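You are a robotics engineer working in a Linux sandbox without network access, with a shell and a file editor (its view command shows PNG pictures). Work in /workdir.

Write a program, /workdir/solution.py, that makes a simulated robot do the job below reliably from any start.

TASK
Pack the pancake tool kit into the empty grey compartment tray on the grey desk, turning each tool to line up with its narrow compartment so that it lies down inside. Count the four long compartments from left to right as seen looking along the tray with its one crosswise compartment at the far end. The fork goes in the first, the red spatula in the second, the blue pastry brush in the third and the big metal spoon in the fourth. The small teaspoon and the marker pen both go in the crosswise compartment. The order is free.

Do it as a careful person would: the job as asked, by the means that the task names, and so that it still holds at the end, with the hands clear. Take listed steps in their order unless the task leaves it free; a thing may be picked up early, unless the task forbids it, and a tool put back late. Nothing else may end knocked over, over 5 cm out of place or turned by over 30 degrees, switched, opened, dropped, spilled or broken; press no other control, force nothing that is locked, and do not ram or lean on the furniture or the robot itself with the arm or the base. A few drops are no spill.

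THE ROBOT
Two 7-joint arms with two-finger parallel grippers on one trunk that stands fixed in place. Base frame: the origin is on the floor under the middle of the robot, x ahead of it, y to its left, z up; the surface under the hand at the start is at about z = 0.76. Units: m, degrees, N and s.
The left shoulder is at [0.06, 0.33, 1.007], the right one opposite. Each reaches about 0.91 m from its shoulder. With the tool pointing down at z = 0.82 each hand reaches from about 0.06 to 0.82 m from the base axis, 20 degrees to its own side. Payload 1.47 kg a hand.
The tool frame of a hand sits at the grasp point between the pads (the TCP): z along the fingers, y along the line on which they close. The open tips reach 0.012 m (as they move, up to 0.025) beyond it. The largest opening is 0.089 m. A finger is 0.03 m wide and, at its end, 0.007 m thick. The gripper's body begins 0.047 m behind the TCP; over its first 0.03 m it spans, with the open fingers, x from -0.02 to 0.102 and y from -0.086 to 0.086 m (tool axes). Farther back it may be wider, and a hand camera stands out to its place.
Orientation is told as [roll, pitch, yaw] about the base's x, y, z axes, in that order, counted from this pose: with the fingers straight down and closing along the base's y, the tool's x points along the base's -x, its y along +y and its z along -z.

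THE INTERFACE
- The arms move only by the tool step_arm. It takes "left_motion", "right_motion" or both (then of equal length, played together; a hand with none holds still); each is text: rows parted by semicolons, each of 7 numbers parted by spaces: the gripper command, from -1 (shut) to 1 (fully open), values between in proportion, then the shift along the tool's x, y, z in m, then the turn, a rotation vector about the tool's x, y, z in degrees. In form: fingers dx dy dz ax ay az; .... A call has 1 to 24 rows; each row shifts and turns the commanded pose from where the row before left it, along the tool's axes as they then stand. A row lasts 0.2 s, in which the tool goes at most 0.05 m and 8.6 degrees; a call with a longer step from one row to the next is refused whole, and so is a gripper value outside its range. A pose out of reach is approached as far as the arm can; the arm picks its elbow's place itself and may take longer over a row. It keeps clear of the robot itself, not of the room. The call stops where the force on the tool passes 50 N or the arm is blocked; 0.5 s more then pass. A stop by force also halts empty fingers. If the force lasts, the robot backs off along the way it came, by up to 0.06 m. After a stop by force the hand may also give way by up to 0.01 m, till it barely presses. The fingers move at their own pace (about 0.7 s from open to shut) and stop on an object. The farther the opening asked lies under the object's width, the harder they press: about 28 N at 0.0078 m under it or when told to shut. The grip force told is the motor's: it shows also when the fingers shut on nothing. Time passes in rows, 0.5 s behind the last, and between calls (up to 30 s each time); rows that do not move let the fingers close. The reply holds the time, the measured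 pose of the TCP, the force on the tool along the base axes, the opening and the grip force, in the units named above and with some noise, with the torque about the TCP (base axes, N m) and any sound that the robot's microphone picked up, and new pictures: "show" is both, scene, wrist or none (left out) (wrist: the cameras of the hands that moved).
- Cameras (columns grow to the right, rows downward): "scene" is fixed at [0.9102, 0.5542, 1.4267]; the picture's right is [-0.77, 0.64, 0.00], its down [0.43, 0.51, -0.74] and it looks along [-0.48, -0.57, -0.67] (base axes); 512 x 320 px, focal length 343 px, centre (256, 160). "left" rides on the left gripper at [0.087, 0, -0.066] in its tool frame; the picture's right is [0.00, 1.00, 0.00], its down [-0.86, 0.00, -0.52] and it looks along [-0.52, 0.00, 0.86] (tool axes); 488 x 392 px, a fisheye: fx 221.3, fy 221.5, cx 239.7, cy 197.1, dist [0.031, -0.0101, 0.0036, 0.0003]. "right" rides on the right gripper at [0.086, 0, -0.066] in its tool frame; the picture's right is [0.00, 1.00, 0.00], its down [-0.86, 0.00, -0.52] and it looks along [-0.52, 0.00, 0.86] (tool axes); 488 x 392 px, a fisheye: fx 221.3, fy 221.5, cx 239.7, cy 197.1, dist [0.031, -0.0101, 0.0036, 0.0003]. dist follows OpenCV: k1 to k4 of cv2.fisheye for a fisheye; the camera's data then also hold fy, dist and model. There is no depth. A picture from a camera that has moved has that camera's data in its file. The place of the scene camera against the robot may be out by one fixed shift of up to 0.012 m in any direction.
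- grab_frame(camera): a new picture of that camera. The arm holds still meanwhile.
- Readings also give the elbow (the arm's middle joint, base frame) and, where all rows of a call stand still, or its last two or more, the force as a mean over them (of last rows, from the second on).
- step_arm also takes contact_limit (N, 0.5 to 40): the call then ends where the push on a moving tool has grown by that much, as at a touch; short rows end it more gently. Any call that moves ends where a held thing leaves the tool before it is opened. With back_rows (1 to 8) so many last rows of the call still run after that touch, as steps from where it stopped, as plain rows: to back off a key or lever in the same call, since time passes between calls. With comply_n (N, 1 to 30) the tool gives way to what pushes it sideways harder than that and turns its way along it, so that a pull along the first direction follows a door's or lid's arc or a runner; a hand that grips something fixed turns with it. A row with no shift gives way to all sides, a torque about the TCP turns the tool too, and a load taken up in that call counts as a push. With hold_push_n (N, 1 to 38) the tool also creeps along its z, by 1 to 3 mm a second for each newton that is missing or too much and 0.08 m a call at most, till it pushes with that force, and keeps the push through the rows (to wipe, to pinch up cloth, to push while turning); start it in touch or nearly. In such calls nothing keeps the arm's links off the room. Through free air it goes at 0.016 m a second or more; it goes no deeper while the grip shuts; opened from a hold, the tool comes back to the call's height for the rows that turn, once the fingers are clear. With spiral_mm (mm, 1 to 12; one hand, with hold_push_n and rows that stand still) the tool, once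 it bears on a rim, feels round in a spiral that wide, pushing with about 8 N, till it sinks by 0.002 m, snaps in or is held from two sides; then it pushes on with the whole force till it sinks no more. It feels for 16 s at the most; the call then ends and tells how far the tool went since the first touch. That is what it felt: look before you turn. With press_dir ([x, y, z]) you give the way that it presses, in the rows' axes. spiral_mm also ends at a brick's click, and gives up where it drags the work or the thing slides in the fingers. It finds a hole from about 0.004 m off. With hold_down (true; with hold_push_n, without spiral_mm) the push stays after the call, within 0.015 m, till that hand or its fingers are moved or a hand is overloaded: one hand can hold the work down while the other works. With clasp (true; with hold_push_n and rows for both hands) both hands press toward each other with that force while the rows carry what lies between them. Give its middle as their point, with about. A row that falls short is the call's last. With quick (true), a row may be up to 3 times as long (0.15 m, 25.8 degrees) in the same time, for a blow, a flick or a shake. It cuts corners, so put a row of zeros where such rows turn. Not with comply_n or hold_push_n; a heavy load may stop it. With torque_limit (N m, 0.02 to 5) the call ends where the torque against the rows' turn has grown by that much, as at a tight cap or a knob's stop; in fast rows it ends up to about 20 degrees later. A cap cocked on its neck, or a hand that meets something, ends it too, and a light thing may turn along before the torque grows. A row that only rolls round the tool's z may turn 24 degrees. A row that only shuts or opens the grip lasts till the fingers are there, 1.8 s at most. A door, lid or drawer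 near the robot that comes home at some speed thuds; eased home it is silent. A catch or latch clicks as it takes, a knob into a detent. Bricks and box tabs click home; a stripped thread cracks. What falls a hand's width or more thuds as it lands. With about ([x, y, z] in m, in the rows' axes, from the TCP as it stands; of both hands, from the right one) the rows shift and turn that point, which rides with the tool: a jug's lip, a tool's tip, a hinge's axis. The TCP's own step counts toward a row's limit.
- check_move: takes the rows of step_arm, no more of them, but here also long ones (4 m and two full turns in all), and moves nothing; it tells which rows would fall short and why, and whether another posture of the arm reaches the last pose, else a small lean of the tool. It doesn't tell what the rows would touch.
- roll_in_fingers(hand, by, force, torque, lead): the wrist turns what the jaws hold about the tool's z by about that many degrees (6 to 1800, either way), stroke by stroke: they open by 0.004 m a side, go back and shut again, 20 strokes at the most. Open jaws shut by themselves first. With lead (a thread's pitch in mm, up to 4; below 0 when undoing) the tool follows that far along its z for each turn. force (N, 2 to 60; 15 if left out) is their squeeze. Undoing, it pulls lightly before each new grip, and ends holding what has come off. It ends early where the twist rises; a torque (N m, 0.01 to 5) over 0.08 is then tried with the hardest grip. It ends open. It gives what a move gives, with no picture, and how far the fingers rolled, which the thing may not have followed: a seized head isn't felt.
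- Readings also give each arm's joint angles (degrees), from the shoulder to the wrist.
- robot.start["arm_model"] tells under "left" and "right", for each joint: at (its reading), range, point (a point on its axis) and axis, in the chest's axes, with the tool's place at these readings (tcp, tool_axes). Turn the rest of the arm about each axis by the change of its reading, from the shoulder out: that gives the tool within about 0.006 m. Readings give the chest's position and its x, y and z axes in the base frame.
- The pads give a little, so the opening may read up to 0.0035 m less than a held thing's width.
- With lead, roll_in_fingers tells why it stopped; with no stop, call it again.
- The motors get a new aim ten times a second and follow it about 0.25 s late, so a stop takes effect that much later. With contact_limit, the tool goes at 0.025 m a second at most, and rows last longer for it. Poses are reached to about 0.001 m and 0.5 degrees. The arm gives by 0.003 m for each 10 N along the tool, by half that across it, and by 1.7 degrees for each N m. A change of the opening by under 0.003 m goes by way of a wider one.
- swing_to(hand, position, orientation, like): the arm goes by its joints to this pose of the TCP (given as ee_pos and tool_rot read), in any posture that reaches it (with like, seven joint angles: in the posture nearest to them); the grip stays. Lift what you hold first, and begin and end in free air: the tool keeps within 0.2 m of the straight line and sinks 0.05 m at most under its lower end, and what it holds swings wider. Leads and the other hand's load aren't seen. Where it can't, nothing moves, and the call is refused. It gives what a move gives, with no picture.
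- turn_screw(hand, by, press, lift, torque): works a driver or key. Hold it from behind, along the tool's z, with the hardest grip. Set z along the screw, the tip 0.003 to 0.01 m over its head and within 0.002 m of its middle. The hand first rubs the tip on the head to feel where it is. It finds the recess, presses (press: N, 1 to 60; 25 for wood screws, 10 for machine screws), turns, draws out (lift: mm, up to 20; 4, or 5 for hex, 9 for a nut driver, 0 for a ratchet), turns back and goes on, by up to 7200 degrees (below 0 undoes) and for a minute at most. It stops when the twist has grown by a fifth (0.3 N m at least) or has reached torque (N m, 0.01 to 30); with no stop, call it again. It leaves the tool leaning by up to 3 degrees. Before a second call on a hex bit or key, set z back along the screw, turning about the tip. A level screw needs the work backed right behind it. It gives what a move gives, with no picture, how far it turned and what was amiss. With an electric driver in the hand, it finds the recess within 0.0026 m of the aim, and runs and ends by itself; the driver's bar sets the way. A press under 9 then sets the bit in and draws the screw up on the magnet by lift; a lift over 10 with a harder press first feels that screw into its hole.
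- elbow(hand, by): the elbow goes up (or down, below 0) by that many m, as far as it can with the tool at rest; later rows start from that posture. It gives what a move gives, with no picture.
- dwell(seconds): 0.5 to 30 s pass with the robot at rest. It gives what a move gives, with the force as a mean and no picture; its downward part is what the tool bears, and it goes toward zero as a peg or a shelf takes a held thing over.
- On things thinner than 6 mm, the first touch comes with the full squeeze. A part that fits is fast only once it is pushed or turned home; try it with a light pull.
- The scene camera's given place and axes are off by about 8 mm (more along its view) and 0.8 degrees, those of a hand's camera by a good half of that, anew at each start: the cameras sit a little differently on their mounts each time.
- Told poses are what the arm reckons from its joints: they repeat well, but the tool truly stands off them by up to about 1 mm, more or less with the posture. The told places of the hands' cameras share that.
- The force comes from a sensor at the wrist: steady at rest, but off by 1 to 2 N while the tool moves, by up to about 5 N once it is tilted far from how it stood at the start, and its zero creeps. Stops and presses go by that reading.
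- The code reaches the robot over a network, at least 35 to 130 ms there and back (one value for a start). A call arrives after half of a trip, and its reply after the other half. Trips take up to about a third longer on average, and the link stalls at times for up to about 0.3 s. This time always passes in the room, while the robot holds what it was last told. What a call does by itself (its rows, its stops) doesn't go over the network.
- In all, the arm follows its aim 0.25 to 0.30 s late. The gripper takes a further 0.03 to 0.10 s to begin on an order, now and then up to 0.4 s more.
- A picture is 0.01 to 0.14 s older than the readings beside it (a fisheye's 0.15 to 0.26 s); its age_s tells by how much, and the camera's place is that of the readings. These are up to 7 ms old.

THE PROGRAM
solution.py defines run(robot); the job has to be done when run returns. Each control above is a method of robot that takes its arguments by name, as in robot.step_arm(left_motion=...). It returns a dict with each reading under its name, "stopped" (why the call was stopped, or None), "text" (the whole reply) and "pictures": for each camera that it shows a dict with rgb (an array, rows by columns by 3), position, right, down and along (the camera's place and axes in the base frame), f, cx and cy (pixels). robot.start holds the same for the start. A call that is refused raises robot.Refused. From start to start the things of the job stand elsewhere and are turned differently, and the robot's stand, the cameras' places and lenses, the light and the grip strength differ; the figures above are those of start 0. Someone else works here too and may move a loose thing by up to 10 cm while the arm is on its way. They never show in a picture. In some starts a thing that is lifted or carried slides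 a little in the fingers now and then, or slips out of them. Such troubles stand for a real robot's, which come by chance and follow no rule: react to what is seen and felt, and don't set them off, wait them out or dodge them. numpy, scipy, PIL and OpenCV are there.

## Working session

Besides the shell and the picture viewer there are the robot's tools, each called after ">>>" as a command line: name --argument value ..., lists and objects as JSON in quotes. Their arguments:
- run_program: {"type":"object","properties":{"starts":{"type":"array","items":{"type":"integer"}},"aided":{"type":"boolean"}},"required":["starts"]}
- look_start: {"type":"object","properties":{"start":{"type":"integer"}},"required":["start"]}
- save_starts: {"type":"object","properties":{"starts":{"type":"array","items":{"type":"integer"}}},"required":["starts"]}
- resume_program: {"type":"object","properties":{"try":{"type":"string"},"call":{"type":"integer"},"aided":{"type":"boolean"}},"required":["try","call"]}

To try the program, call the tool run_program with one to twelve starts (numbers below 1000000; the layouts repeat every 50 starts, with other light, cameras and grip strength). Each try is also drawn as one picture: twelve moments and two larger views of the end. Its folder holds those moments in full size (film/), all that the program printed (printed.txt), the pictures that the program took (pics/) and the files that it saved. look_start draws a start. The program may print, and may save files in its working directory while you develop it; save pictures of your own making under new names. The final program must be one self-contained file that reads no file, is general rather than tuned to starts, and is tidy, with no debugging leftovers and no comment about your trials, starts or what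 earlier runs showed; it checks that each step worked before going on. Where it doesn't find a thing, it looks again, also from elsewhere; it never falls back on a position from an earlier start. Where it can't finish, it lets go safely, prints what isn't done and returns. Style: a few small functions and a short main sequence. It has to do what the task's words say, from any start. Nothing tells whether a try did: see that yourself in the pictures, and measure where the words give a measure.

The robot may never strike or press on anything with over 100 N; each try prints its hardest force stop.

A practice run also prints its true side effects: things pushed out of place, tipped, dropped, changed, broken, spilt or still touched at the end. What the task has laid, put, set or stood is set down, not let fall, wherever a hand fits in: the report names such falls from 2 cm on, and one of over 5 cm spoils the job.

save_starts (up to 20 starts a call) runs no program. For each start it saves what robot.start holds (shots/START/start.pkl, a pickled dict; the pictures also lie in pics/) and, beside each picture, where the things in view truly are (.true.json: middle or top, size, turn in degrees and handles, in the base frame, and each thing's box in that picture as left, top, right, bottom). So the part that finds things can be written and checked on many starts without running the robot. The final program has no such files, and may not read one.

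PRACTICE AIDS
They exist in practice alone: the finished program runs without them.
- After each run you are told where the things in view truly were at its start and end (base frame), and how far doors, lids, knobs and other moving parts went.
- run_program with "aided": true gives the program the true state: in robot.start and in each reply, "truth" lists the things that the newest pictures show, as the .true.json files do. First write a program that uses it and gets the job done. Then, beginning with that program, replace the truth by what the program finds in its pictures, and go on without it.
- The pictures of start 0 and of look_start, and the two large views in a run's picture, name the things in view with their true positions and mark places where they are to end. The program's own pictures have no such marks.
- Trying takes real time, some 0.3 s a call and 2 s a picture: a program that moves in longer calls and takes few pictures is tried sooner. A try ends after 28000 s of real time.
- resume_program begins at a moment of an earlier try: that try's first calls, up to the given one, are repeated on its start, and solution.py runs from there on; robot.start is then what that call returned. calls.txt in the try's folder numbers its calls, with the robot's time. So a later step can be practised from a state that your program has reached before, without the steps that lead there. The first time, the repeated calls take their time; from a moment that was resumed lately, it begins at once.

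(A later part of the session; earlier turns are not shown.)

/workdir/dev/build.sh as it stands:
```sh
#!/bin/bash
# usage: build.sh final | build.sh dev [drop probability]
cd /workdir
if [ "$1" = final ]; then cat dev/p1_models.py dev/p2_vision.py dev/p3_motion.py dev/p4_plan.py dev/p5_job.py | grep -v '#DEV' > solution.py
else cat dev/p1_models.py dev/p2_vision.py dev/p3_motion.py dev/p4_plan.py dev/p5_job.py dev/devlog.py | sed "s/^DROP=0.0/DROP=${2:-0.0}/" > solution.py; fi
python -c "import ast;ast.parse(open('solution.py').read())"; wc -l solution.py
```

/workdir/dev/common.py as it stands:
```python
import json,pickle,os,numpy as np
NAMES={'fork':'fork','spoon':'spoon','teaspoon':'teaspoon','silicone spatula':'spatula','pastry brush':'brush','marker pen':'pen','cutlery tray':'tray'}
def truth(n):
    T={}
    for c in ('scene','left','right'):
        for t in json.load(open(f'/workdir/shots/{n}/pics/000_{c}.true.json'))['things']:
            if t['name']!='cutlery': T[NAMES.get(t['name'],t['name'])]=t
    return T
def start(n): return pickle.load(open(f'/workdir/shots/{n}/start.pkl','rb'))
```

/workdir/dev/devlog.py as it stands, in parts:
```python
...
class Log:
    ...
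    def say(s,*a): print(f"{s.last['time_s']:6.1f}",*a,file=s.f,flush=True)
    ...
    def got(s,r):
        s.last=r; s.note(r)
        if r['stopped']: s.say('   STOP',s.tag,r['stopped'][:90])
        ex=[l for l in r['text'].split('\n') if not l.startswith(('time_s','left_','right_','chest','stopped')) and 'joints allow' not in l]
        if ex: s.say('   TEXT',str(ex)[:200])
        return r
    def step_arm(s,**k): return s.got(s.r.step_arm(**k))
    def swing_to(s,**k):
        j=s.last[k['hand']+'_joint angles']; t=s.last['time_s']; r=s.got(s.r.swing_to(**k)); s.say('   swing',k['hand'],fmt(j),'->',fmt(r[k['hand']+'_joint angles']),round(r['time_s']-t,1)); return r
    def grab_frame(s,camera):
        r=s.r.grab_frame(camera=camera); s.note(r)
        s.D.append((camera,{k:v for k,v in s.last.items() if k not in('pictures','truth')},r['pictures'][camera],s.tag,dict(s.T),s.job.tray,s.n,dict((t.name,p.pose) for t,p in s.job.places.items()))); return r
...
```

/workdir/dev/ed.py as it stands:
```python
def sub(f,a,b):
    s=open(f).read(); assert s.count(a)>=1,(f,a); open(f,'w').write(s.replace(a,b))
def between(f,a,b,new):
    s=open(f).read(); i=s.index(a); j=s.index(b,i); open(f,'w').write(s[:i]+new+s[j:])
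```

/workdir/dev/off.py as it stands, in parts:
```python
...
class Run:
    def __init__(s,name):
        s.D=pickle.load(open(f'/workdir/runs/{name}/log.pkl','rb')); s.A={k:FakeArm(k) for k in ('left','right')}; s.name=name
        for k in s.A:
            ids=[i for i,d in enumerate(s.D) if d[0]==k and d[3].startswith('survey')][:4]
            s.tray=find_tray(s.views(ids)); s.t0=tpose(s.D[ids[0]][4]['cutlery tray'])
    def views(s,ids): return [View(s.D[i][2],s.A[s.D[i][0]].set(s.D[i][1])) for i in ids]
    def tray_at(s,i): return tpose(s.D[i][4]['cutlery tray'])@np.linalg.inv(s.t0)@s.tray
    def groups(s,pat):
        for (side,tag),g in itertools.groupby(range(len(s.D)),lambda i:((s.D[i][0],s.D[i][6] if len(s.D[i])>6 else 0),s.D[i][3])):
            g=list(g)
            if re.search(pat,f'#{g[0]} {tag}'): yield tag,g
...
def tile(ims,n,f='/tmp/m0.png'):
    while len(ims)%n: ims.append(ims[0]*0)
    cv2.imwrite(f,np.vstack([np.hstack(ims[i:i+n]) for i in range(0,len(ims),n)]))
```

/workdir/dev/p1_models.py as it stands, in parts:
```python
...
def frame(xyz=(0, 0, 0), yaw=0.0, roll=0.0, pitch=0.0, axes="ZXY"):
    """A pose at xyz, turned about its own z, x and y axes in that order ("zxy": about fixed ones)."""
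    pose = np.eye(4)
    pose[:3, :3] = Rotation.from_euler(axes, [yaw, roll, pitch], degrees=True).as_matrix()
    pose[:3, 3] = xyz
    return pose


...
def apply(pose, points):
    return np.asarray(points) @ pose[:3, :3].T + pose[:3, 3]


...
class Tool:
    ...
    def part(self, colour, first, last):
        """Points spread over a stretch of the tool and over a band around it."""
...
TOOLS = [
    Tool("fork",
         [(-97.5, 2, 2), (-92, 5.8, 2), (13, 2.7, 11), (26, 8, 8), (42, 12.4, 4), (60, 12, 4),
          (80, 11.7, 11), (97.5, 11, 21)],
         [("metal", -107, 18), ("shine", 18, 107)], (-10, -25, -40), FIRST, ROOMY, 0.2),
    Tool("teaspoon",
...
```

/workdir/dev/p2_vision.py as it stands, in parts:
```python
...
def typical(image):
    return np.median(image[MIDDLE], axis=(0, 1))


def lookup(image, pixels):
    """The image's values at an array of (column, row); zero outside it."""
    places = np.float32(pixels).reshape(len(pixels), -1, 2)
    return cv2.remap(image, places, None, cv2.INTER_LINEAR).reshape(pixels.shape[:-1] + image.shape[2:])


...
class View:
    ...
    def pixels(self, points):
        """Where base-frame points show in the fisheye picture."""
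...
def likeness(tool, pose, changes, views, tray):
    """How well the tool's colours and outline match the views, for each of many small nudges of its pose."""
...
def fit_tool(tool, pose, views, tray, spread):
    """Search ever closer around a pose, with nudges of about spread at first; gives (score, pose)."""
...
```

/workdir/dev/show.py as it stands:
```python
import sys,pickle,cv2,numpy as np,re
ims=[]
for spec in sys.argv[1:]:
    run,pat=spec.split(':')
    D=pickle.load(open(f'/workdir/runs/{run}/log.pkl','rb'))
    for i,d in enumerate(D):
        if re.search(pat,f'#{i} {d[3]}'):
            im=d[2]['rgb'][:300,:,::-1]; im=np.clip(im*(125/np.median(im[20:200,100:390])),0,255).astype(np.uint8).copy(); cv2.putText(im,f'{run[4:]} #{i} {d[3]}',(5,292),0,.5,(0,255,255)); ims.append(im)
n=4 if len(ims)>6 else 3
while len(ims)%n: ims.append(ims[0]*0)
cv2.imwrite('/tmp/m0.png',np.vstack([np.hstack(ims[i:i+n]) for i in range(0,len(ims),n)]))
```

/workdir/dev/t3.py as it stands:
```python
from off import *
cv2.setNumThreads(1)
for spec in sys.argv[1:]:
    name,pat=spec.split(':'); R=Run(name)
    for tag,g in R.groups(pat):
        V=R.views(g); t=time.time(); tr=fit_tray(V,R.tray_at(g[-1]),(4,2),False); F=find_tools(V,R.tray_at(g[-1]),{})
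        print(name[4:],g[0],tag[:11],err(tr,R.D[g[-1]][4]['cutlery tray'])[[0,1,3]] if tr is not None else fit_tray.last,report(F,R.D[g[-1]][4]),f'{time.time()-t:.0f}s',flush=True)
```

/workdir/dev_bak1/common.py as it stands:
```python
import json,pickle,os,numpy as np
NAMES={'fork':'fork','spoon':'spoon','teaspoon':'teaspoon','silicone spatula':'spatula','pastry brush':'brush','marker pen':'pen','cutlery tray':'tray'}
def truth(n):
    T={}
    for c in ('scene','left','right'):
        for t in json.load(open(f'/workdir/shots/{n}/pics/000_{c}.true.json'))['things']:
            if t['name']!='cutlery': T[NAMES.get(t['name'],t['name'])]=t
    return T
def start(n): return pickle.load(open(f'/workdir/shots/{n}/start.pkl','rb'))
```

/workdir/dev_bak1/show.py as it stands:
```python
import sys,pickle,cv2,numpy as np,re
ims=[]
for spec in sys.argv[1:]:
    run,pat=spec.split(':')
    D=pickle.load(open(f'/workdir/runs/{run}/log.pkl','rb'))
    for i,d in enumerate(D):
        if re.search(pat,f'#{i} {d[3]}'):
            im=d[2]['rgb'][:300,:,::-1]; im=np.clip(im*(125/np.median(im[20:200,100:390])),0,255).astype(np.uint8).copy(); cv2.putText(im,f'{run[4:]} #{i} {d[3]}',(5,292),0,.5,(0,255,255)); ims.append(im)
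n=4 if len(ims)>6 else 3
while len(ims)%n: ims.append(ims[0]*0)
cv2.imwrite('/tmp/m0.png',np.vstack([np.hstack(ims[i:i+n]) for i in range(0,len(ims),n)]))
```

>>> run_program --starts '[78,79,80,82,83,84,86,89]'

```text
start 78: the program ran to its end; ended at 683 s after 198 calls; force stops 0; side effects: none; picture: runs/016_start78/film.png
truly, at the start (base frame, m): fork middle [0.348, -0.146, 0.771], turned 55.0 degrees; cutlery top [0.478, -0.033, 0.764], turned 0.0 degrees; silicone spatula middle [0.467, 0.312, 0.766], turned -8.0 degrees; cutlery top [0.546, -0.033, 0.764], turned 0.0 degrees; pastry brush middle [0.45, 0.21, 0.766], turned 0.0 degrees; cutlery top [0.614, -0.033, 0.764], turned 0.0 degrees; spoon middle [0.745, -0.289, 0.769], turned 34.0 degrees; cutlery top [0.682, -0.033, 0.764], turned 0.0 degrees; teaspoon middle [0.554, -0.257, 0.767], turned 31.0 degrees; cutlery top [0.58, 0.138, 0.764], turned 0.0 degrees; marker pen middle [0.649, 0.302, 0.769], turned 101.0 degrees; cutlery tray middle [0.58, 0.0, 0.785], turned 0.0 degrees
truly, at the end (base frame, m): fork middle [0.478, -0.034, 0.775], turned 90.0 degrees; cutlery top [0.479, -0.032, 0.764], turned 0.0 degrees; silicone spatula middle [0.546, -0.032, 0.77], turned -90.0 degrees; cutlery top [0.547, -0.032, 0.764], turned 0.0 degrees; pastry brush middle [0.614, -0.033, 0.77], turned -90.0 degrees; cutlery top [0.615, -0.032, 0.764], turned 0.0 degrees; spoon middle [0.68, -0.034, 0.773], turned 90.0 degrees; cutlery top [0.683, -0.032, 0.764], turned 0.0 degrees; teaspoon middle [0.632, 0.146, 0.771], turned -6.0 degrees; cutlery top [0.58, 0.139, 0.764], turned 0.0 degrees; marker pen middle [0.524, 0.135, 0.773], turned -5.0 degrees
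red spatula: the fingers did not close on its handle

start 79: the program ran to its end; ended at 1035 s after 281 calls; force stops 0; side effects: none; picture: runs/016_start79/film.png
truly, at the start (base frame, m): fork middle [0.34, -0.22, 0.771], turned 0.0 degrees; cutlery top [0.481, 0.103, 0.764], turned -88.0 degrees; silicone spatula middle [0.45, 0.3, 0.766], turned 0.0 degrees; cutlery top [0.483, 0.035, 0.764], turned -88.0 degrees; pastry brush middle [0.402, 0.239, 0.766], turned -180.0 degrees; cutlery top [0.485, -0.033, 0.764], turned -88.0 degrees; spoon middle [0.815, -0.258, 0.769], turned 41.0 degrees; cutlery top [0.487, -0.101, 0.764], turned -88.0 degrees; teaspoon middle [0.531, -0.244, 0.767], turned -106.0 degrees; cutlery top [0.655, 0.007, 0.764], turned -88.0 degrees; marker pen middle [0.642, 0.249, 0.769], turned -80.0 degrees; cutlery tray middle [0.517, 0.002, 0.785], turned -88.0 degrees
truly, at the end (base frame, m): fork middle [0.482, 0.103, 0.775], turned 3.0 degrees; cutlery top [0.482, 0.103, 0.764], turned -88.0 degrees; silicone spatula middle [0.481, 0.035, 0.77], turned 2.0 degrees; cutlery top [0.484, 0.035, 0.764], turned -88.0 degrees; pastry brush middle [0.485, -0.033, 0.77], turned -177.0 degrees; cutlery top [0.487, -0.033, 0.764], turned -88.0 degrees; spoon middle [0.488, -0.1, 0.773], turned 3.0 degrees; cutlery top [0.489, -0.101, 0.764], turned -88.0 degrees; teaspoon middle [0.664, -0.043, 0.771], turned -96.0 degrees; cutlery top [0.656, 0.007, 0.764], turned -88.0 degrees; marker pen middle [0.648, 0.074, 0.774], turned -100.0 degrees; water bottle middle [0.698, 0.615, 0.92], turned 20.0 degrees
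marker pen: stopped in row 5 (left hand): the held thing left the tool; the commanded pose is now the measured one

start 80: the program ran to its end; ended at 942 s after 275 calls; force stops 0; side effects: none; picture: runs/016_start80/film.png
truly, at the start (base frame, m): fork middle [0.332, -0.248, 0.771], turned -164.0 degrees; cutlery top [0.428, -0.033, 0.764], turned 0.0 degrees; silicone spatula middle [0.515, 0.297, 0.766], turned -1.0 degrees; cutlery top [0.496, -0.033, 0.764], turned 0.0 degrees; pastry brush middle [0.315, 0.224, 0.766], turned -101.0 degrees; cutlery top [0.564, -0.033, 0.764], turned 0.0 degrees; spoon middle [0.808, -0.217, 0.769], turned 102.0 degrees; cutlery top [0.632, -0.033, 0.764], turned 0.0 degrees; teaspoon middle [0.546, -0.305, 0.767], turned 151.0 degrees; cutlery top [0.53, 0.138, 0.764], turned 0.0 degrees; marker pen middle [0.81, 0.128, 0.769], turned 147.0 degrees; cutlery tray middle [0.53, 0.0, 0.785], turned 0.0 degrees
truly, at the end (base frame, m): fork middle [0.429, -0.029, 0.775], turned -90.0 degrees; cutlery top [0.428, -0.033, 0.764], turned 0.0 degrees; silicone spatula middle [0.497, -0.031, 0.77], turned -90.0 degrees; cutlery top [0.496, -0.033, 0.764], turned 0.0 degrees; pastry brush middle [0.565, -0.032, 0.77], turned -91.0 degrees; cutlery top [0.564, -0.033, 0.764], turned 0.0 degrees; spoon middle [0.631, -0.035, 0.773], turned 91.0 degrees; cutlery top [0.632, -0.033, 0.764], turned 0.0 degrees; teaspoon middle [0.479, 0.133, 0.771], turned 175.0 degrees; cutlery top [0.53, 0.138, 0.764], turned 0.0 degrees; marker pen middle [0.583, 0.144, 0.773], turned 175.0 degrees; bottle cap middle [0.698, 0.615, 1.075], turned 20.0 degrees; water bottle middle [0.698, 0.615, 0.92], turned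 20.0 degrees
fork: stopped in row 13 (right hand): the held thing left the tool; the commanded pose is now the measured one
red spatula: it slipped out of the fingers
pastry brush: stopped in row 7 (left hand): the held thing left the tool; the commanded pose is now the measured one
pastry brush: it slipped out of the fingers

start 82: the program ran to its end; ended at 773 s after 221 calls; force stops 0; side effects: none; picture: runs/016_start82/film.png
truly, at the start (base frame, m): fork middle [0.303, -0.28, 0.771], turned -73.0 degrees; cutlery top [0.428, -0.083, 0.764], turned 0.0 degrees; silicone spatula middle [0.406, 0.25, 0.766], turned -176.0 degrees; cutlery top [0.496, -0.083, 0.764], turned 0.0 degrees; pastry brush middle [0.4, 0.16, 0.766], turned 0.0 degrees; cutlery top [0.564, -0.083, 0.764], turned 0.0 degrees; spoon middle [0.726, -0.325, 0.769], turned 159.0 degrees; cutlery top [0.632, -0.083, 0.764], turned 0.0 degrees; teaspoon middle [0.561, -0.341, 0.767], turned 76.0 degrees; cutlery top [0.53, 0.088, 0.764], turned 0.0 degrees; marker pen middle [0.749, -0.029, 0.769], turned -86.0 degrees; cutlery tray middle [0.53, -0.05, 0.785], turned 0.0 degrees
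truly, at the end (base frame, m): fork middle [0.428, -0.085, 0.775], turned 90.0 degrees; cutlery top [0.428, -0.083, 0.764], turned 0.0 degrees; silicone spatula middle [0.496, -0.081, 0.77], turned 90.0 degrees; cutlery top [0.496, -0.083, 0.764], turned 0.0 degrees; pastry brush middle [0.564, -0.082, 0.77], turned -90.0 degrees; cutlery top [0.564, -0.083, 0.764], turned 0.0 degrees; spoon middle [0.632, -0.081, 0.773], turned -94.0 degrees; cutlery top [0.632, -0.083, 0.764], turned 0.0 degrees; teaspoon middle [0.58, 0.096, 0.771], turned -4.0 degrees; cutlery top [0.53, 0.088, 0.764], turned 0.0 degrees; marker pen middle [0.476, 0.086, 0.773], turned -5.0 degrees
fork: stopped in row 24 (right hand): the held thing left the tool; the commanded pose is now the measured one
big spoon: the fingers did not close on its handle

start 83: the program ran to its end; ended at 663 s after 185 calls; force stops 0; side effects: none; picture: runs/016_start83/film.png
truly, at the start (base frame, m): fork middle [0.51, -0.239, 0.771], turned -4.0 degrees; cutlery top [0.428, -0.033, 0.764], turned 0.0 degrees; silicone spatula middle [0.45, 0.3, 0.766], turned 0.0 degrees; cutlery top [0.496, -0.033, 0.764], turned 0.0 degrees; pastry brush middle [0.311, 0.139, 0.766], turned 104.0 degrees; cutlery top [0.564, -0.033, 0.764], turned 0.0 degrees; spoon middle [0.806, -0.195, 0.769], turned 107.0 degrees; cutlery top [0.632, -0.033, 0.764], turned 0.0 degrees; teaspoon middle [0.319, -0.196, 0.767], turned -83.0 degrees; cutlery top [0.53, 0.138, 0.764], turned 0.0 degrees; marker pen middle [0.811, 0.092, 0.769], turned -32.0 degrees; cutlery tray middle [0.53, 0.0, 0.785], turned 0.0 degrees
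truly, at the end (base frame, m): fork middle [0.427, -0.032, 0.775], turned 90.0 degrees; cutlery top [0.428, -0.033, 0.764], turned 0.0 degrees; silicone spatula middle [0.496, -0.033, 0.77], turned -90.0 degrees; cutlery top [0.496, -0.033, 0.764], turned 0.0 degrees; pastry brush middle [0.564, -0.032, 0.77], turned 90.0 degrees; cutlery top [0.564, -0.033, 0.764], turned 0.0 degrees; spoon middle [0.629, -0.034, 0.773], turned 91.0 degrees; cutlery top [0.632, -0.033, 0.764], turned 0.0 degrees; teaspoon middle [0.578, 0.144, 0.771], turned -5.0 degrees; cutlery top [0.53, 0.138, 0.764], turned 0.0 degrees; marker pen middle [0.477, 0.134, 0.773], turned -5.0 degrees

start 84: the program ran to its end; ended at 702 s after 198 calls; force stops 0; side effects: none; picture: runs/016_start84/film.png
truly, at the start (base frame, m): fork middle [0.4, -0.16, 0.771], turned 0.0 degrees; cutlery top [0.428, 0.017, 0.764], turned 0.0 degrees; silicone spatula middle [0.438, 0.354, 0.766], turned 173.0 degrees; cutlery top [0.496, 0.017, 0.764], turned 0.0 degrees; pastry brush middle [0.4, 0.26, 0.766], turned 0.0 degrees; cutlery top [0.564, 0.017, 0.764], turned 0.0 degrees; spoon middle [0.471, -0.218, 0.769], turned -178.0 degrees; cutlery top [0.632, 0.017, 0.764], turned 0.0 degrees; teaspoon middle [0.293, -0.252, 0.767], turned 45.0 degrees; cutlery top [0.53, 0.188, 0.764], turned 0.0 degrees; marker pen middle [0.739, 0.182, 0.769], turned 86.0 degrees; cutlery tray middle [0.53, 0.05, 0.785], turned 0.0 degrees
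truly, at the end (base frame, m): fork middle [0.428, 0.015, 0.775], turned 91.0 degrees; cutlery top [0.428, 0.017, 0.764], turned 0.0 degrees; silicone spatula middle [0.496, 0.019, 0.77], turned 90.0 degrees; cutlery top [0.496, 0.017, 0.764], turned 0.0 degrees; pastry brush middle [0.562, 0.018, 0.77], turned -90.0 degrees; cutlery top [0.564, 0.017, 0.764], turned 0.0 degrees; spoon middle [0.632, 0.019, 0.773], turned -90.0 degrees; cutlery top [0.632, 0.017, 0.764], turned 0.0 degrees; teaspoon middle [0.474, 0.182, 0.771], turned 175.0 degrees; cutlery top [0.53, 0.188, 0.764], turned 0.0 degrees; marker pen middle [0.578, 0.188, 0.773], turned -5.0 degrees; water bottle middle [0.698, 0.665, 0.92], turned 20.0 degrees

start 86: the program ran to its end; ended at 666 s after 189 calls; force stops 0; side effects: none; picture: runs/016_start86/film.png
truly, at the start (base frame, m): fork middle [0.302, -0.286, 0.771], turned -100.0 degrees; cutlery top [0.428, -0.083, 0.764], turned 0.0 degrees; silicone spatula middle [0.387, 0.237, 0.766], turned 157.0 degrees; cutlery top [0.496, -0.083, 0.764], turned 0.0 degrees; pastry brush middle [0.308, 0.031, 0.766], turned 80.0 degrees; cutlery top [0.564, -0.083, 0.764], turned 0.0 degrees; spoon middle [0.722, -0.062, 0.769], turned 83.0 degrees; teaspoon middle [0.593, -0.352, 0.767], turned 139.0 degrees; cutlery top [0.53, 0.088, 0.764], turned 0.0 degrees; marker pen middle [0.616, 0.235, 0.769], turned 95.0 degrees; cutlery tray middle [0.53, -0.05, 0.785], turned 0.0 degrees
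truly, at the end (base frame, m): fork middle [0.428, -0.08, 0.775], turned -90.0 degrees; cutlery top [0.428, -0.083, 0.764], turned 0.0 degrees; silicone spatula middle [0.495, -0.081, 0.77], turned 90.0 degrees; cutlery top [0.496, -0.083, 0.764], turned 0.0 degrees; pastry brush middle [0.565, -0.077, 0.77], turned 90.0 degrees; cutlery top [0.564, -0.083, 0.764], turned 0.0 degrees; spoon middle [0.633, -0.083, 0.773], turned 90.0 degrees; cutlery top [0.632, -0.083, 0.764], turned 0.0 degrees; teaspoon middle [0.478, 0.084, 0.771], turned 174.0 degrees; cutlery top [0.53, 0.088, 0.764], turned 0.0 degrees; marker pen middle [0.579, 0.09, 0.773], turned -5.0 degrees; water bottle middle [0.698, 0.565, 0.92], turned 20.0 degrees

start 89: the program ran to its end; ended at 712 s after 207 calls; force stops 0; side effects: none; picture: runs/016_start89/film.png
truly, at the start (base frame, m): fork middle [0.333, 0.003, 0.771], turned 77.0 degrees; cutlery top [0.428, 0.017, 0.764], turned 0.0 degrees; silicone spatula middle [0.497, 0.348, 0.766], turned -11.0 degrees; cutlery top [0.496, 0.017, 0.764], turned 0.0 degrees; pastry brush middle [0.4, 0.26, 0.766], turned 0.0 degrees; cutlery top [0.564, 0.017, 0.764], turned 0.0 degrees; spoon middle [0.793, -0.222, 0.769], turned -21.0 degrees; teaspoon middle [0.439, -0.225, 0.767], turned -172.0 degrees; cutlery top [0.53, 0.188, 0.764], turned 0.0 degrees; marker pen middle [0.74, 0.068, 0.769], turned 73.0 degrees; cutlery tray middle [0.53, 0.05, 0.785], turned 0.0 degrees
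truly, at the end (base frame, m): fork middle [0.427, 0.013, 0.775], turned 90.0 degrees; cutlery top [0.428, 0.017, 0.764], turned 0.0 degrees; silicone spatula middle [0.498, 0.016, 0.77], turned -90.0 degrees; cutlery top [0.496, 0.017, 0.764], turned 0.0 degrees; pastry brush middle [0.564, 0.017, 0.77], turned -90.0 degrees; cutlery top [0.564, 0.017, 0.764], turned 0.0 degrees; spoon middle [0.632, 0.015, 0.773], turned 90.0 degrees; cutlery top [0.632, 0.017, 0.764], turned 0.0 degrees; teaspoon middle [0.478, 0.182, 0.771], turned 171.0 degrees; cutlery top [0.53, 0.188, 0.764], turned 0.0 degrees; marker pen middle [0.58, 0.189, 0.773], turned -5.0 degrees
teaspoon: it slipped out of the fingers
teaspoon: stopped in row 10 (right hand): the held thing left the tool; the commanded pose is now the measured one
```

```bash
cd /workdir/runs; cp ../solution.py ../solution_v1.py; ls 016_start79; head -3 016_start79/calls.txt | cut -c1-300; for s in 79 80 82 89; do echo == $s; grep -n -B2 "left the tool" 016_start$s/calls.txt | cut -c1-170; done
```

```text
calls.txt
film
film.png
pics
printed.txt
solution.py
1 1.2 s step_arm
2 3.2 s swing_to
3 8.6 s step_arm
== 79
== 80
== 82
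== 89
```

View /workdir/runs/016_start79/film.png

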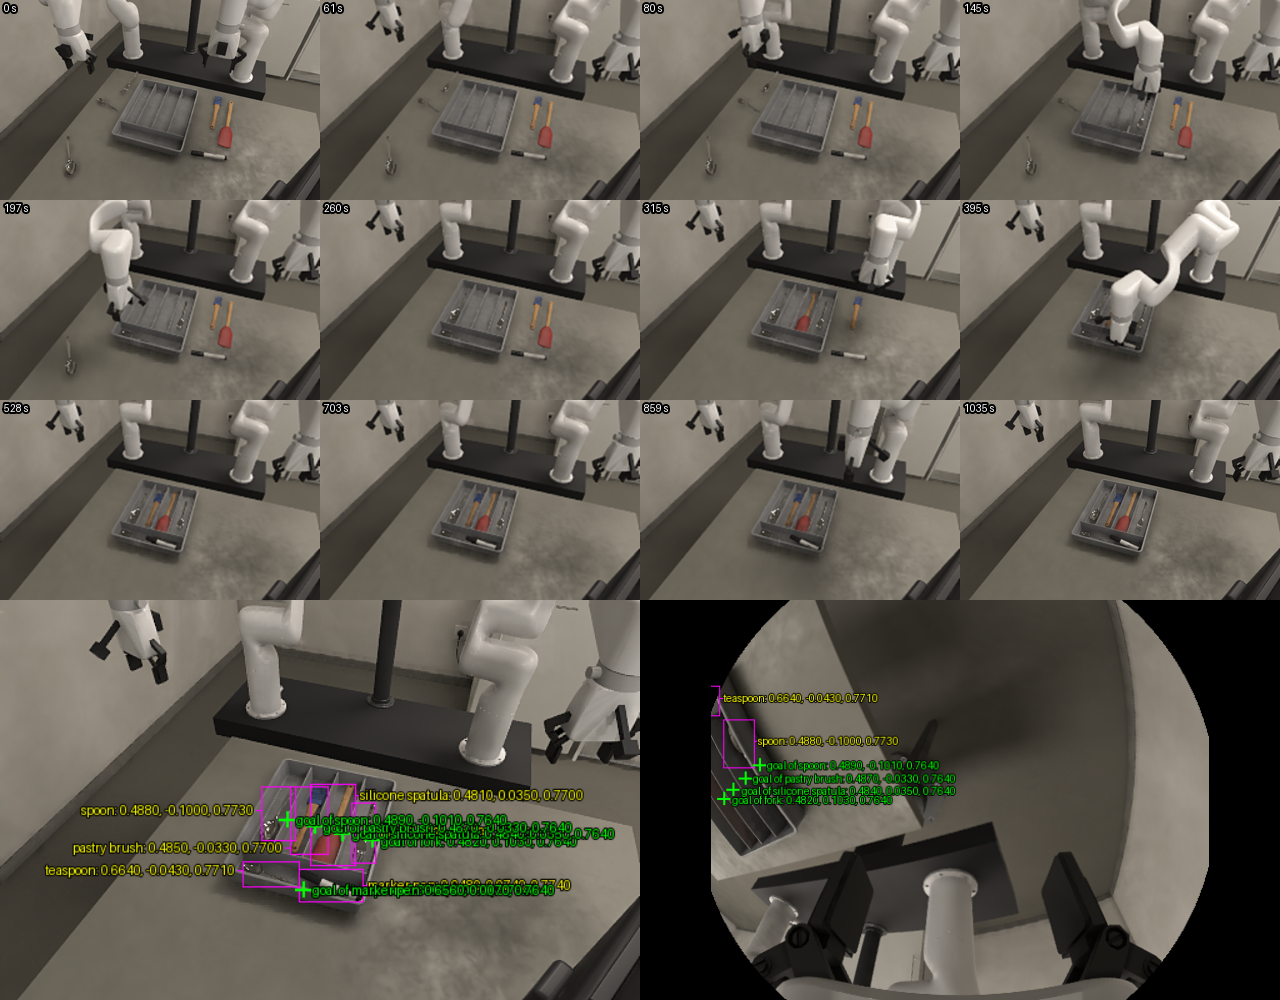

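```bash
cd /workdir/dev; python - <<'EOF'
from ed import *
sub('devlog.py','''    def step_arm(s,**k): return s.got(s.r.step_arm(**k))
''','''    def step_arm(s,**k):
        r=s.got(s.r.step_arm(**k)); a=s.job and s.job.arm
        if a and a.load: s.say('      hold z',round(r[a.side+'_ee_pos'][2],3),'w',r[a.side+'_width'],'g',r[a.side+'_grip_force'],'F',r[a.side+'_wrist_force'])
        return r
''')
EOF
./build.sh dev
```

```text
1144 solution.py
```

>>> run_program --starts '[79,80,89]' --aided true

```text
start 79: the program ran to its end; ended at 1641 s after 417 calls; force stops 0; side effects: none; picture: runs/017_start79/film.png
truly, at the start (base frame, m): fork middle [0.34, -0.22, 0.771], turned 0.0 degrees; cutlery top [0.481, 0.103, 0.764], turned -88.0 degrees; silicone spatula middle [0.45, 0.3, 0.766], turned 0.0 degrees; cutlery top [0.483, 0.035, 0.764], turned -88.0 degrees; pastry brush middle [0.402, 0.239, 0.766], turned -180.0 degrees; cutlery top [0.485, -0.033, 0.764], turned -88.0 degrees; spoon middle [0.815, -0.258, 0.769], turned 41.0 degrees; cutlery top [0.487, -0.101, 0.764], turned -88.0 degrees; teaspoon middle [0.531, -0.244, 0.767], turned -106.0 degrees; cutlery top [0.655, 0.007, 0.764], turned -88.0 degrees; marker pen middle [0.642, 0.249, 0.769], turned -80.0 degrees; cutlery tray middle [0.517, 0.002, 0.785], turned -88.0 degrees
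truly, at the end (base frame, m): fork middle [0.481, 0.103, 0.775], turned 2.0 degrees; cutlery top [0.481, 0.103, 0.764], turned -88.0 degrees; silicone spatula middle [0.483, 0.036, 0.77], turned 2.0 degrees; cutlery top [0.483, 0.035, 0.764], turned -88.0 degrees; pastry brush middle [0.484, -0.033, 0.77], turned -178.0 degrees; cutlery top [0.485, -0.033, 0.764], turned -88.0 degrees; spoon middle [0.486, -0.101, 0.773], turned 2.0 degrees; cutlery top [0.488, -0.101, 0.764], turned -88.0 degrees; teaspoon middle [0.661, -0.044, 0.771], turned -94.0 degrees; cutlery top [0.655, 0.007, 0.764], turned -88.0 degrees; marker pen middle [0.651, 0.069, 0.774], turned -92.0 degrees
pastry brush: the fingers met something on the way down
marker pen: the fingers did not close on its handle
marker pen: it slipped out of the fingers
RESULT OK

start 80: the program ran to its end; ended at 1120 s after 291 calls; force stops 0; side effects: none; picture: runs/017_start80/film.png
truly, at the start (base frame, m): fork middle [0.332, -0.248, 0.771], turned -164.0 degrees; cutlery top [0.428, -0.033, 0.764], turned 0.0 degrees; silicone spatula middle [0.515, 0.297, 0.766], turned -1.0 degrees; cutlery top [0.496, -0.033, 0.764], turned 0.0 degrees; pastry brush middle [0.315, 0.224, 0.766], turned -101.0 degrees; cutlery top [0.564, -0.033, 0.764], turned 0.0 degrees; spoon middle [0.808, -0.217, 0.769], turned 102.0 degrees; cutlery top [0.632, -0.033, 0.764], turned 0.0 degrees; teaspoon middle [0.546, -0.305, 0.767], turned 151.0 degrees; cutlery top [0.53, 0.138, 0.764], turned 0.0 degrees; marker pen middle [0.81, 0.128, 0.769], turned 147.0 degrees; cutlery tray middle [0.53, 0.0, 0.785], turned 0.0 degrees
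truly, at the end (base frame, m): fork middle [0.428, -0.029, 0.775], turned -90.0 degrees; cutlery top [0.428, -0.031, 0.764], turned 0.0 degrees; silicone spatula middle [0.496, -0.029, 0.77], turned -90.0 degrees; cutlery top [0.496, -0.031, 0.764], turned 0.0 degrees; pastry brush middle [0.563, -0.032, 0.77], turned -90.0 degrees; cutlery top [0.564, -0.031, 0.764], turned 0.0 degrees; spoon middle [0.631, -0.034, 0.773], turned 91.0 degrees; cutlery top [0.632, -0.031, 0.764], turned 0.0 degrees; teaspoon middle [0.581, 0.148, 0.771], turned -5.0 degrees; cutlery top [0.53, 0.14, 0.764], turned 0.0 degrees; marker pen middle [0.481, 0.147, 0.772], turned 174.0 degrees; bottle cap middle [0.698, 0.615, 1.075], turned 20.0 degrees; water bottle middle [0.698, 0.615, 0.92], turned 20.0 degrees
teaspoon: it was not found
pastry brush: the fingers did not close on its handle
RESULT OK

start 89: the program ran to its end; ended at 757 s after 207 calls; force stops 0; side effects: none; picture: runs/017_start89/film.png
truly, at the start (base frame, m): fork middle [0.333, 0.003, 0.771], turned 77.0 degrees; cutlery top [0.428, 0.017, 0.764], turned 0.0 degrees; silicone spatula middle [0.497, 0.348, 0.766], turned -11.0 degrees; cutlery top [0.496, 0.017, 0.764], turned 0.0 degrees; pastry brush middle [0.4, 0.26, 0.766], turned 0.0 degrees; cutlery top [0.564, 0.017, 0.764], turned 0.0 degrees; spoon middle [0.793, -0.222, 0.769], turned -21.0 degrees; teaspoon middle [0.439, -0.225, 0.767], turned -172.0 degrees; cutlery top [0.53, 0.188, 0.764], turned 0.0 degrees; marker pen middle [0.74, 0.068, 0.769], turned 73.0 degrees; cutlery tray middle [0.53, 0.05, 0.785], turned 0.0 degrees
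truly, at the end (base frame, m): fork middle [0.428, 0.017, 0.775], turned 90.0 degrees; cutlery top [0.428, 0.017, 0.764], turned 0.0 degrees; silicone spatula middle [0.495, 0.017, 0.77], turned -90.0 degrees; cutlery top [0.496, 0.017, 0.764], turned 0.0 degrees; pastry brush middle [0.564, 0.017, 0.77], turned -90.0 degrees; cutlery top [0.564, 0.017, 0.764], turned 0.0 degrees; spoon middle [0.627, 0.005, 0.773], turned 95.0 degrees; cutlery top [0.632, 0.017, 0.764], turned 0.0 degrees; teaspoon middle [0.478, 0.182, 0.771], turned 174.0 degrees; cutlery top [0.53, 0.188, 0.764], turned 0.0 degrees; marker pen middle [0.58, 0.189, 0.773], turned -5.0 degrees
fork: stopped in row 8 (right hand): the held thing left the tool; the commanded pose is now the measured one
big spoon: it slipped out of the fingers
big spoon: it slipped out of the fingers
RESULT OK
```

```bash
cd /workdir/runs; cp ../solution_v1.py ../solution.py; grep "UNSURE\|inspect" 017_start79/dev.txt | grep -v "brush\|spatula" | cut -c1-130 | head -40; echo; grep "UNSURE\|inspect" 017_start80/dev.txt | grep teasp | cut -c1-130; grep -B4 SETBACK 017_start89/dev.txt | grep -v STOP| cut -c1-120
```

```text
 113.1 inspect #10 fork r err -0 -1 0 yaw 0.2 [0.39] [('tea', 0.21)] 
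 147.4 inspect #13 fork r err 0 -0 0 yaw -0.3 [0.4] [('big', 0.17)] PACKED
 165.2 inspect #15 teaspoon r err 1 1 0 yaw 0.1 slope 4 tilt 0 z [0.76, 0.774] [0.36] [('big', 0.3)] 
 199.2 inspect #18 teaspoon r err 2 0 1 yaw -0.2 slope 0 tilt 5 z [0.763, 0.779] [0.31] [('big', 0.33)] PACKED
 216.3 inspect #20 big spoon r err 1 -1 0 yaw 0.2 [0.33] [('tea', 0.27)] 
 252.8 inspect #23 big spoon r err 2 -2 1 yaw 0.6 slope 0 tilt 4 z [0.763, 0.783] [0.36] [('for', 0.26)] PACKED
 433.4 inspect #39 marker pen l err 1 1 0 yaw -0.4 [0.71] [] 
 465.0 UNSURE #42 marker pen l None [] [('mar', 0.36)] 
 525.4 UNSURE #49 marker pen l err 5 -3 17 yaw -4.2 slope 18 tilt 0 z [0.764, 0.782] [0.39] [] 
 541.4 inspect #51 marker pen l err 6 -3 18 yaw -3.6 slope 20 tilt 0 z [0.764, 0.782] [0.38] [] 
 594.4 UNSURE #54 marker pen l err 9 -1 17 yaw -4.5 slope 29 tilt 0 z [0.764, 0.782] [0.38] [] 
 611.1 inspect #56 marker pen l err 7 -2 23 yaw -4.4 slope 26 tilt 0 z [0.764, 0.782] [0.39] [] 
 659.5 UNSURE #59 marker pen l err 8 -2 25 yaw -3.3 slope 29 tilt 0 z [0.764, 0.782] [0.38] [] 
 679.1 inspect #61 marker pen l err 10 -3 28 yaw -4.4 slope 30 tilt 0 z [0.764, 0.782] [0.38] [] 
 713.7 inspect #63 marker pen l err 11 -3 26 yaw -4.7 slope 31 tilt 0 z [0.764, 0.782] [0.38] [] 
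 873.3 inspect #76 fork r err 2 -0 0 yaw -0.2 [0.4] [('big', 0.17)] PACKED
 895.6 inspect #78 teaspoon r err 4 2 4 yaw -3.2 slope 0 tilt 18 z [0.76, 0.783] [0.33] [('big', 0.31)] PACKED
 912.9 inspect #80 big spoon r err 2 -0 1 yaw -0.6 slope 0 tilt 4 z [0.763, 0.783] [0.34] [('for', 0.26)] PACKED
 964.4 UNSURE #86 marker pen r None [] [('mar', 0.31)] 
1145.2 UNSURE #103 marker pen l err 6 4 0 yaw 4.0 [0.39] [] PACKED
1161.1 UNSURE #105 marker pen l err 14 -2 28 yaw -3.9 slope 33 tilt 0 z [0.764, 0.782] BAD [0.39] [] 
1176.3 inspect #107 marker pen l err 7 -2 18 yaw -4.5 slope 27 tilt 0 z [0.764, 0.782] [0.39] [] 
1213.7 inspect #110 marker pen l err -2 3 3 yaw 4.6 slope 0 tilt 72 z [0.761, 0.787] [0.39] [] PACKED
1341.6 inspect #122 fork r err 2 0 0 yaw -0.3 [0.41] [('big', 0.19)] PACKED
1368.7 inspect #124 teaspoon r err 1 1 4 yaw -4.9 slope 0 tilt 18 z [0.76, 0.783] [0.34] [('big', 0.29)] PACKED
1393.1 inspect #126 big spoon r err 2 -0 1 yaw -0.4 slope 0 tilt 4 z [0.763, 0.783] [0.32] [('for', 0.26)] PACKED
1471.4 UNSURE #132 marker pen l None [] [('mar', 0.35)] 
1534.5 UNSURE #139 marker pen l err 9 -4 21 yaw -3.1 slope 20 tilt 72 z [0.761, 0.787] [0.39] [] 
1553.0 UNSURE #141 marker pen l None [] [('mar', 0.37)] 
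1622.2 inspect #148 marker pen l err 5 1 3 yaw 1.2 slope 0 tilt 72 z [0.761, 0.787] [0.53] [] PACKED

 171.1 UNSURE #15 teaspoon l None [] [('tea', 0.09)] 
 340.0 UNSURE #32 teaspoon l None [] [('tea', 0.13)] 
 748.7 inspect #70 teaspoon r err 0 1 0 yaw -0.6 [0.33] [('big', 0.24)] 
 798.0 inspect #73 teaspoon l err 5 -1 0 yaw -0.1 [0.33] [('big', 0.28)] PACKED
1031.8 inspect #95 teaspoon l err 2 2 0 yaw -0.8 [0.34] [('big', 0.29)] PACKED
 128.6   grasped w 0.0085
 130.2       hold z 0.807 w 0.0085 g 21.2 F [0.3, 0.1, -0.7]
 132.2       hold z 0.885 w 0.0 g 17.0 F [0.4, 0.2, -0.5]
 132.2  SETBACK carry Setback('stopped in row 8 (right hand): the held thing left the tool; the commanded pose is now th
--
 267.1 inspect #24 big spoon r err 2 -0 0 yaw -0.7 [0.38] [('tea', 0.32)] 
 267.1 plan big spoon right cost 19 x 0.005 depth 8.3 open 24 pick 159 -4 -11 place -90 12 0 
 283.6   grasped w 0.0075
 285.2       hold z 0.808 w 0.0 g 17.2 F [0.8, 0.2, 0.2]
 285.2  SETBACK carry Setback('it slipped out of the fingers')
--
 307.3       hold z 0.808 w 0.0075 g 20.5 F [0.6, 0.1, -0.5]
 312.7       hold z 0.892 w 0.0 g 16.2 F [0.0, -0.3, 0.1]
 313.6       hold z 0.892 w 0.0 g 16.4 F [0.0, 0.2, -0.2]
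 313.6  SETBACK carry Setback('it slipped out of the fingers')
```

```bash
cd /workdir/dev; python show.py '017_start79:^#(42|43|51|52|86|87) ' '017_start80:^#(5|6|7|8|9|15) '; grep "survey\|sweep" ../runs/017_start80/dev.txt | cut -d'|' -f1,3 | cut -c1-150 | head -8; export OMP_NUM_THREADS=1; sed -i "s/startswith('survey')\]\[:4\]/startswith('survey')][:4+(name>'016')]/" off.py; python t3.py '017_start80:^#(0|5) ' & python t3.py '017_start80:^#(22|27) ' '017_start79:^#(42|51) '; wait
```

```text
  28.2 survey left tray err 1 1 0 yaw -0.1 | tea None 
  79.8 survey right tray err -0 1 0 yaw 0.1 | tea err -15 -511 0 yaw 4.1 BAD 
 192.0 sweep for err 4 -0 0 yaw 0.2 | big err -44 261 -4 yaw 52.1 slope 3 tilt 0 z [0.76, 0.778] BAD 
 241.3 survey left tray err 1 1 0 yaw -0.0 | tea None 
 300.5 survey right tray err -0 1 0 yaw 0.1 | tea err -22 -491 0 yaw -170.1 BAD 
 626.1 survey left tray err 1 1 0 yaw -0.1 | tea None 
 682.8 survey right tray err -0 1 0 yaw 0.1 | tea err 3 1 0 yaw 4.2 
 911.4 survey left tray err 1 0 0 yaw 0.0 | tea err 7 0 0 yaw -0.2 
start80 0 survey [ 0.6  0.7 -0.1]  spoon 23/28 - | spat 68/5 1 0 0 -1 | brush 59/4 -1 1 0 0 | pen 61/37 1 0 0 0 | 28s
start80 22 survey [ 0.7  0.8 -0.1]  fork 37/29 2 0 0 0 | spoon 29/34 - | spat 68/3 1 0 0 -1 | brush 60/6 -1 1 0 -1 | pen 62/37 1 0 0 1 | 31s
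start80 5 survey [-0.4  1.   0.1]  fork 31/24 0 -2 0 0 | tea 29/25 -3 -2 0 0 | spoon 31/20 0 0 0 0 | pen 36/38 6 12 14 -7 p-12 BAD | 26s
start80 27 survey [-0.4  1.   0.1]  fork 29/26 2 -2 0 1 | tea 27/15 0 2 0 1 | spoon 29/25 -3 1 0 1 | pen 41/41 5 -2 0 -3 | 27s
start79 42 close marke [-0.9 -0.5 -0.2]  fork 35/28 1 1 0 -1 | spat 67/50 -1 1 0 -1 | pen 36/32 - | 14s
start79 51 close marke [-0.9 -0.6 -0.2]  fork 38/30 1 1 0 -1 | spat 69/51 0 1 0 -1 | pen 38/33 6 -3 18 -3 p20 | 15s
```

View /tmp/m0.png

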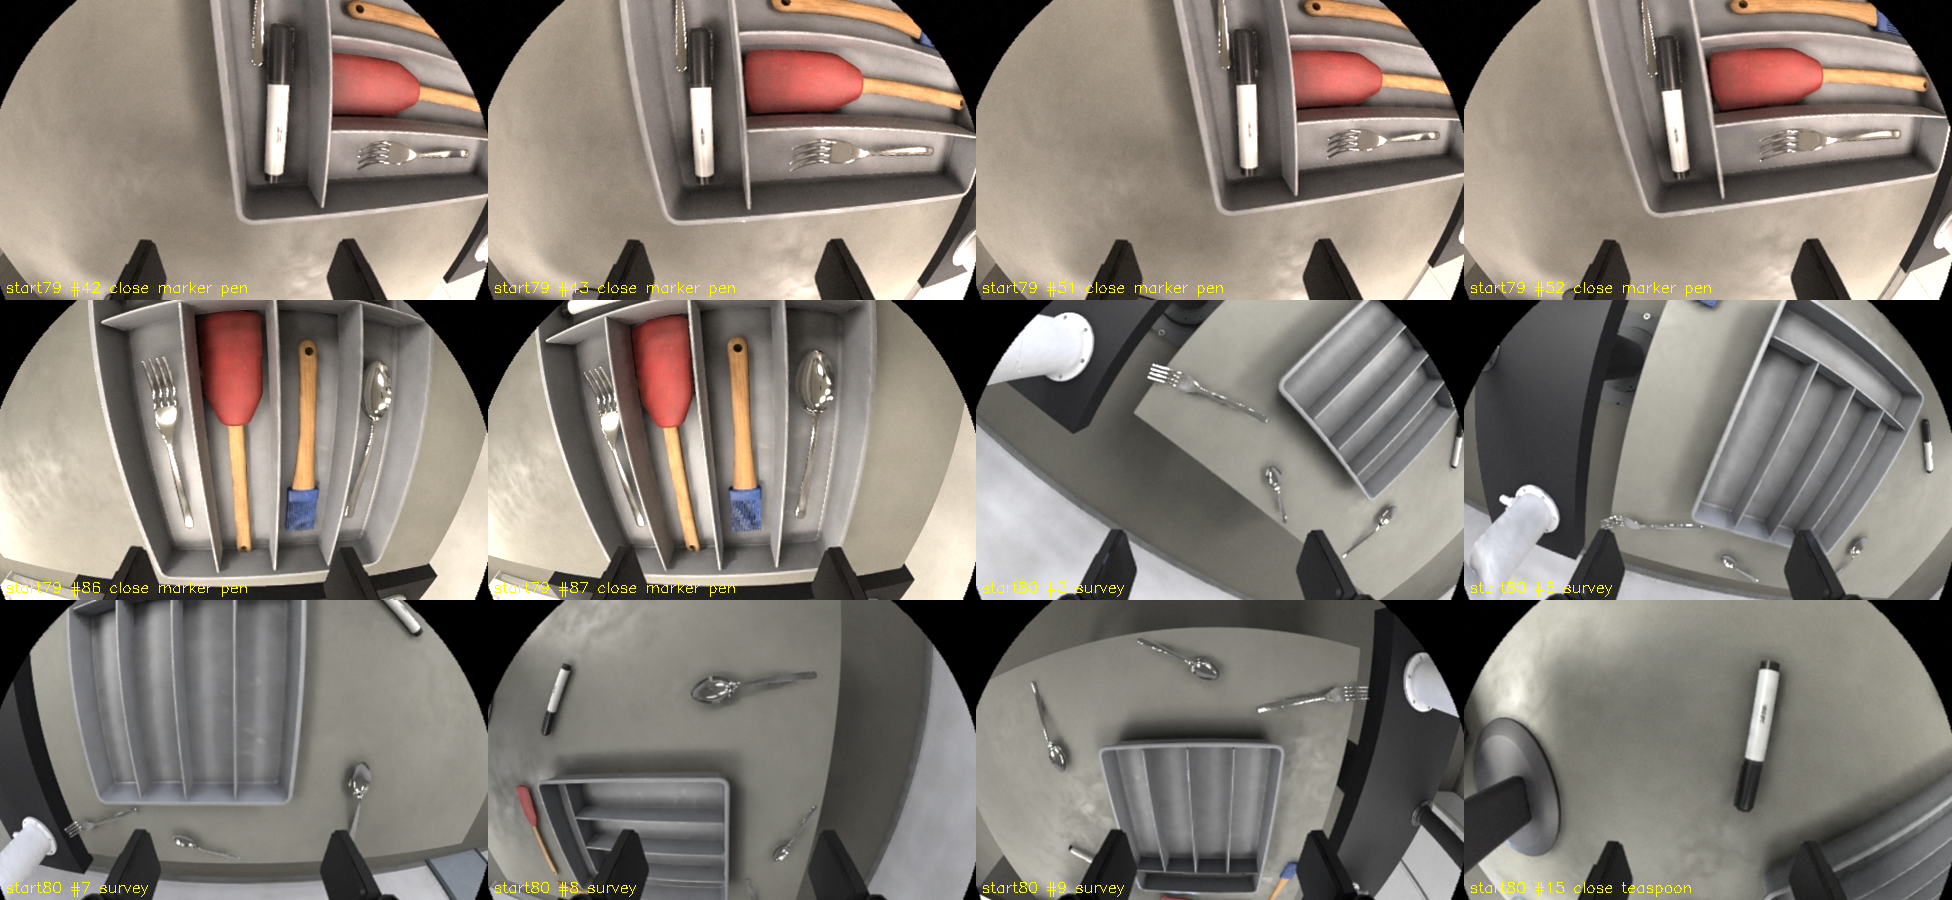

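```bash
cd /workdir/dev; cat > t16.py <<'EOF'
from off import *
np.set_printoptions(precision=2)
pen=TOOLS[5]; ims=[]
for name,pat in (('017_start79','^#(39|42|132) '),('015_start27','^#84 '),('015_start21','close marker')):
    R=Run(name)
    for tag,g in list(R.groups(pat))[-3 if '79' in name else -1:]:
        V=R.views(g); tray=R.tray_at(g[-1]); t=R.D[g[-1]][4]['marker pen']; p=frame((*t['centre'][:2],t['centre'][2]-.009),t['yaw'])
        s,p=fit_tool(pen,p,V,tray,(2,1,0,1,0,0)); likeness(pen,p,np.zeros((1,6)),V,tray); v=V[0]
        print(name,g[0],round(s,2),likeness.last,[np.array([np.median(lookup(v.maps['level'],v.pixels(apply(p,q))))-typical(v.maps['level']) for q in (part.inside,part.around)]) for part in pen.parts])
        ims.append(np.uint8(255*np.dstack([v.maps['black'],v.maps['white'],v.maps['white']*0+.2]))[:260,100:390])
tile(ims,5)
EOF
OMP_NUM_THREADS=1 python t16.py
```

```text
017_start79 39 0.71 [0.89 0.66 0.79 0.82 0.42 0.68 0.68] [array([ 0.51, -0.13], dtype=float32), array([-0.82, -0.41], dtype=float32)]
017_start79 42 0.34 [0.87 0.1  0.59 0.67 0.35 0.37 0.2 ] [array([ 0.59, -0.7 ], dtype=float32), array([-0.74, -0.71], dtype=float32)]
017_start79 132 0.32 [0.83 0.07 0.65 0.66 0.28 0.58 0.18] [array([ 0.54, -0.76], dtype=float32), array([-0.85, -0.76], dtype=float32)]
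015_start27 84 0.55 [0.71 0.38 0.68 0.69 0.55 0.63 0.47] [array([ 0.68, -0.04], dtype=float32), array([-1.  , -0.59], dtype=float32)]
015_start21 90 0.57 [0.9  0.32 0.7  0.83 0.43 0.69 0.55] [array([ 0.42, -0.3 ], dtype=float32), array([-1.07, -0.81], dtype=float32)]
```

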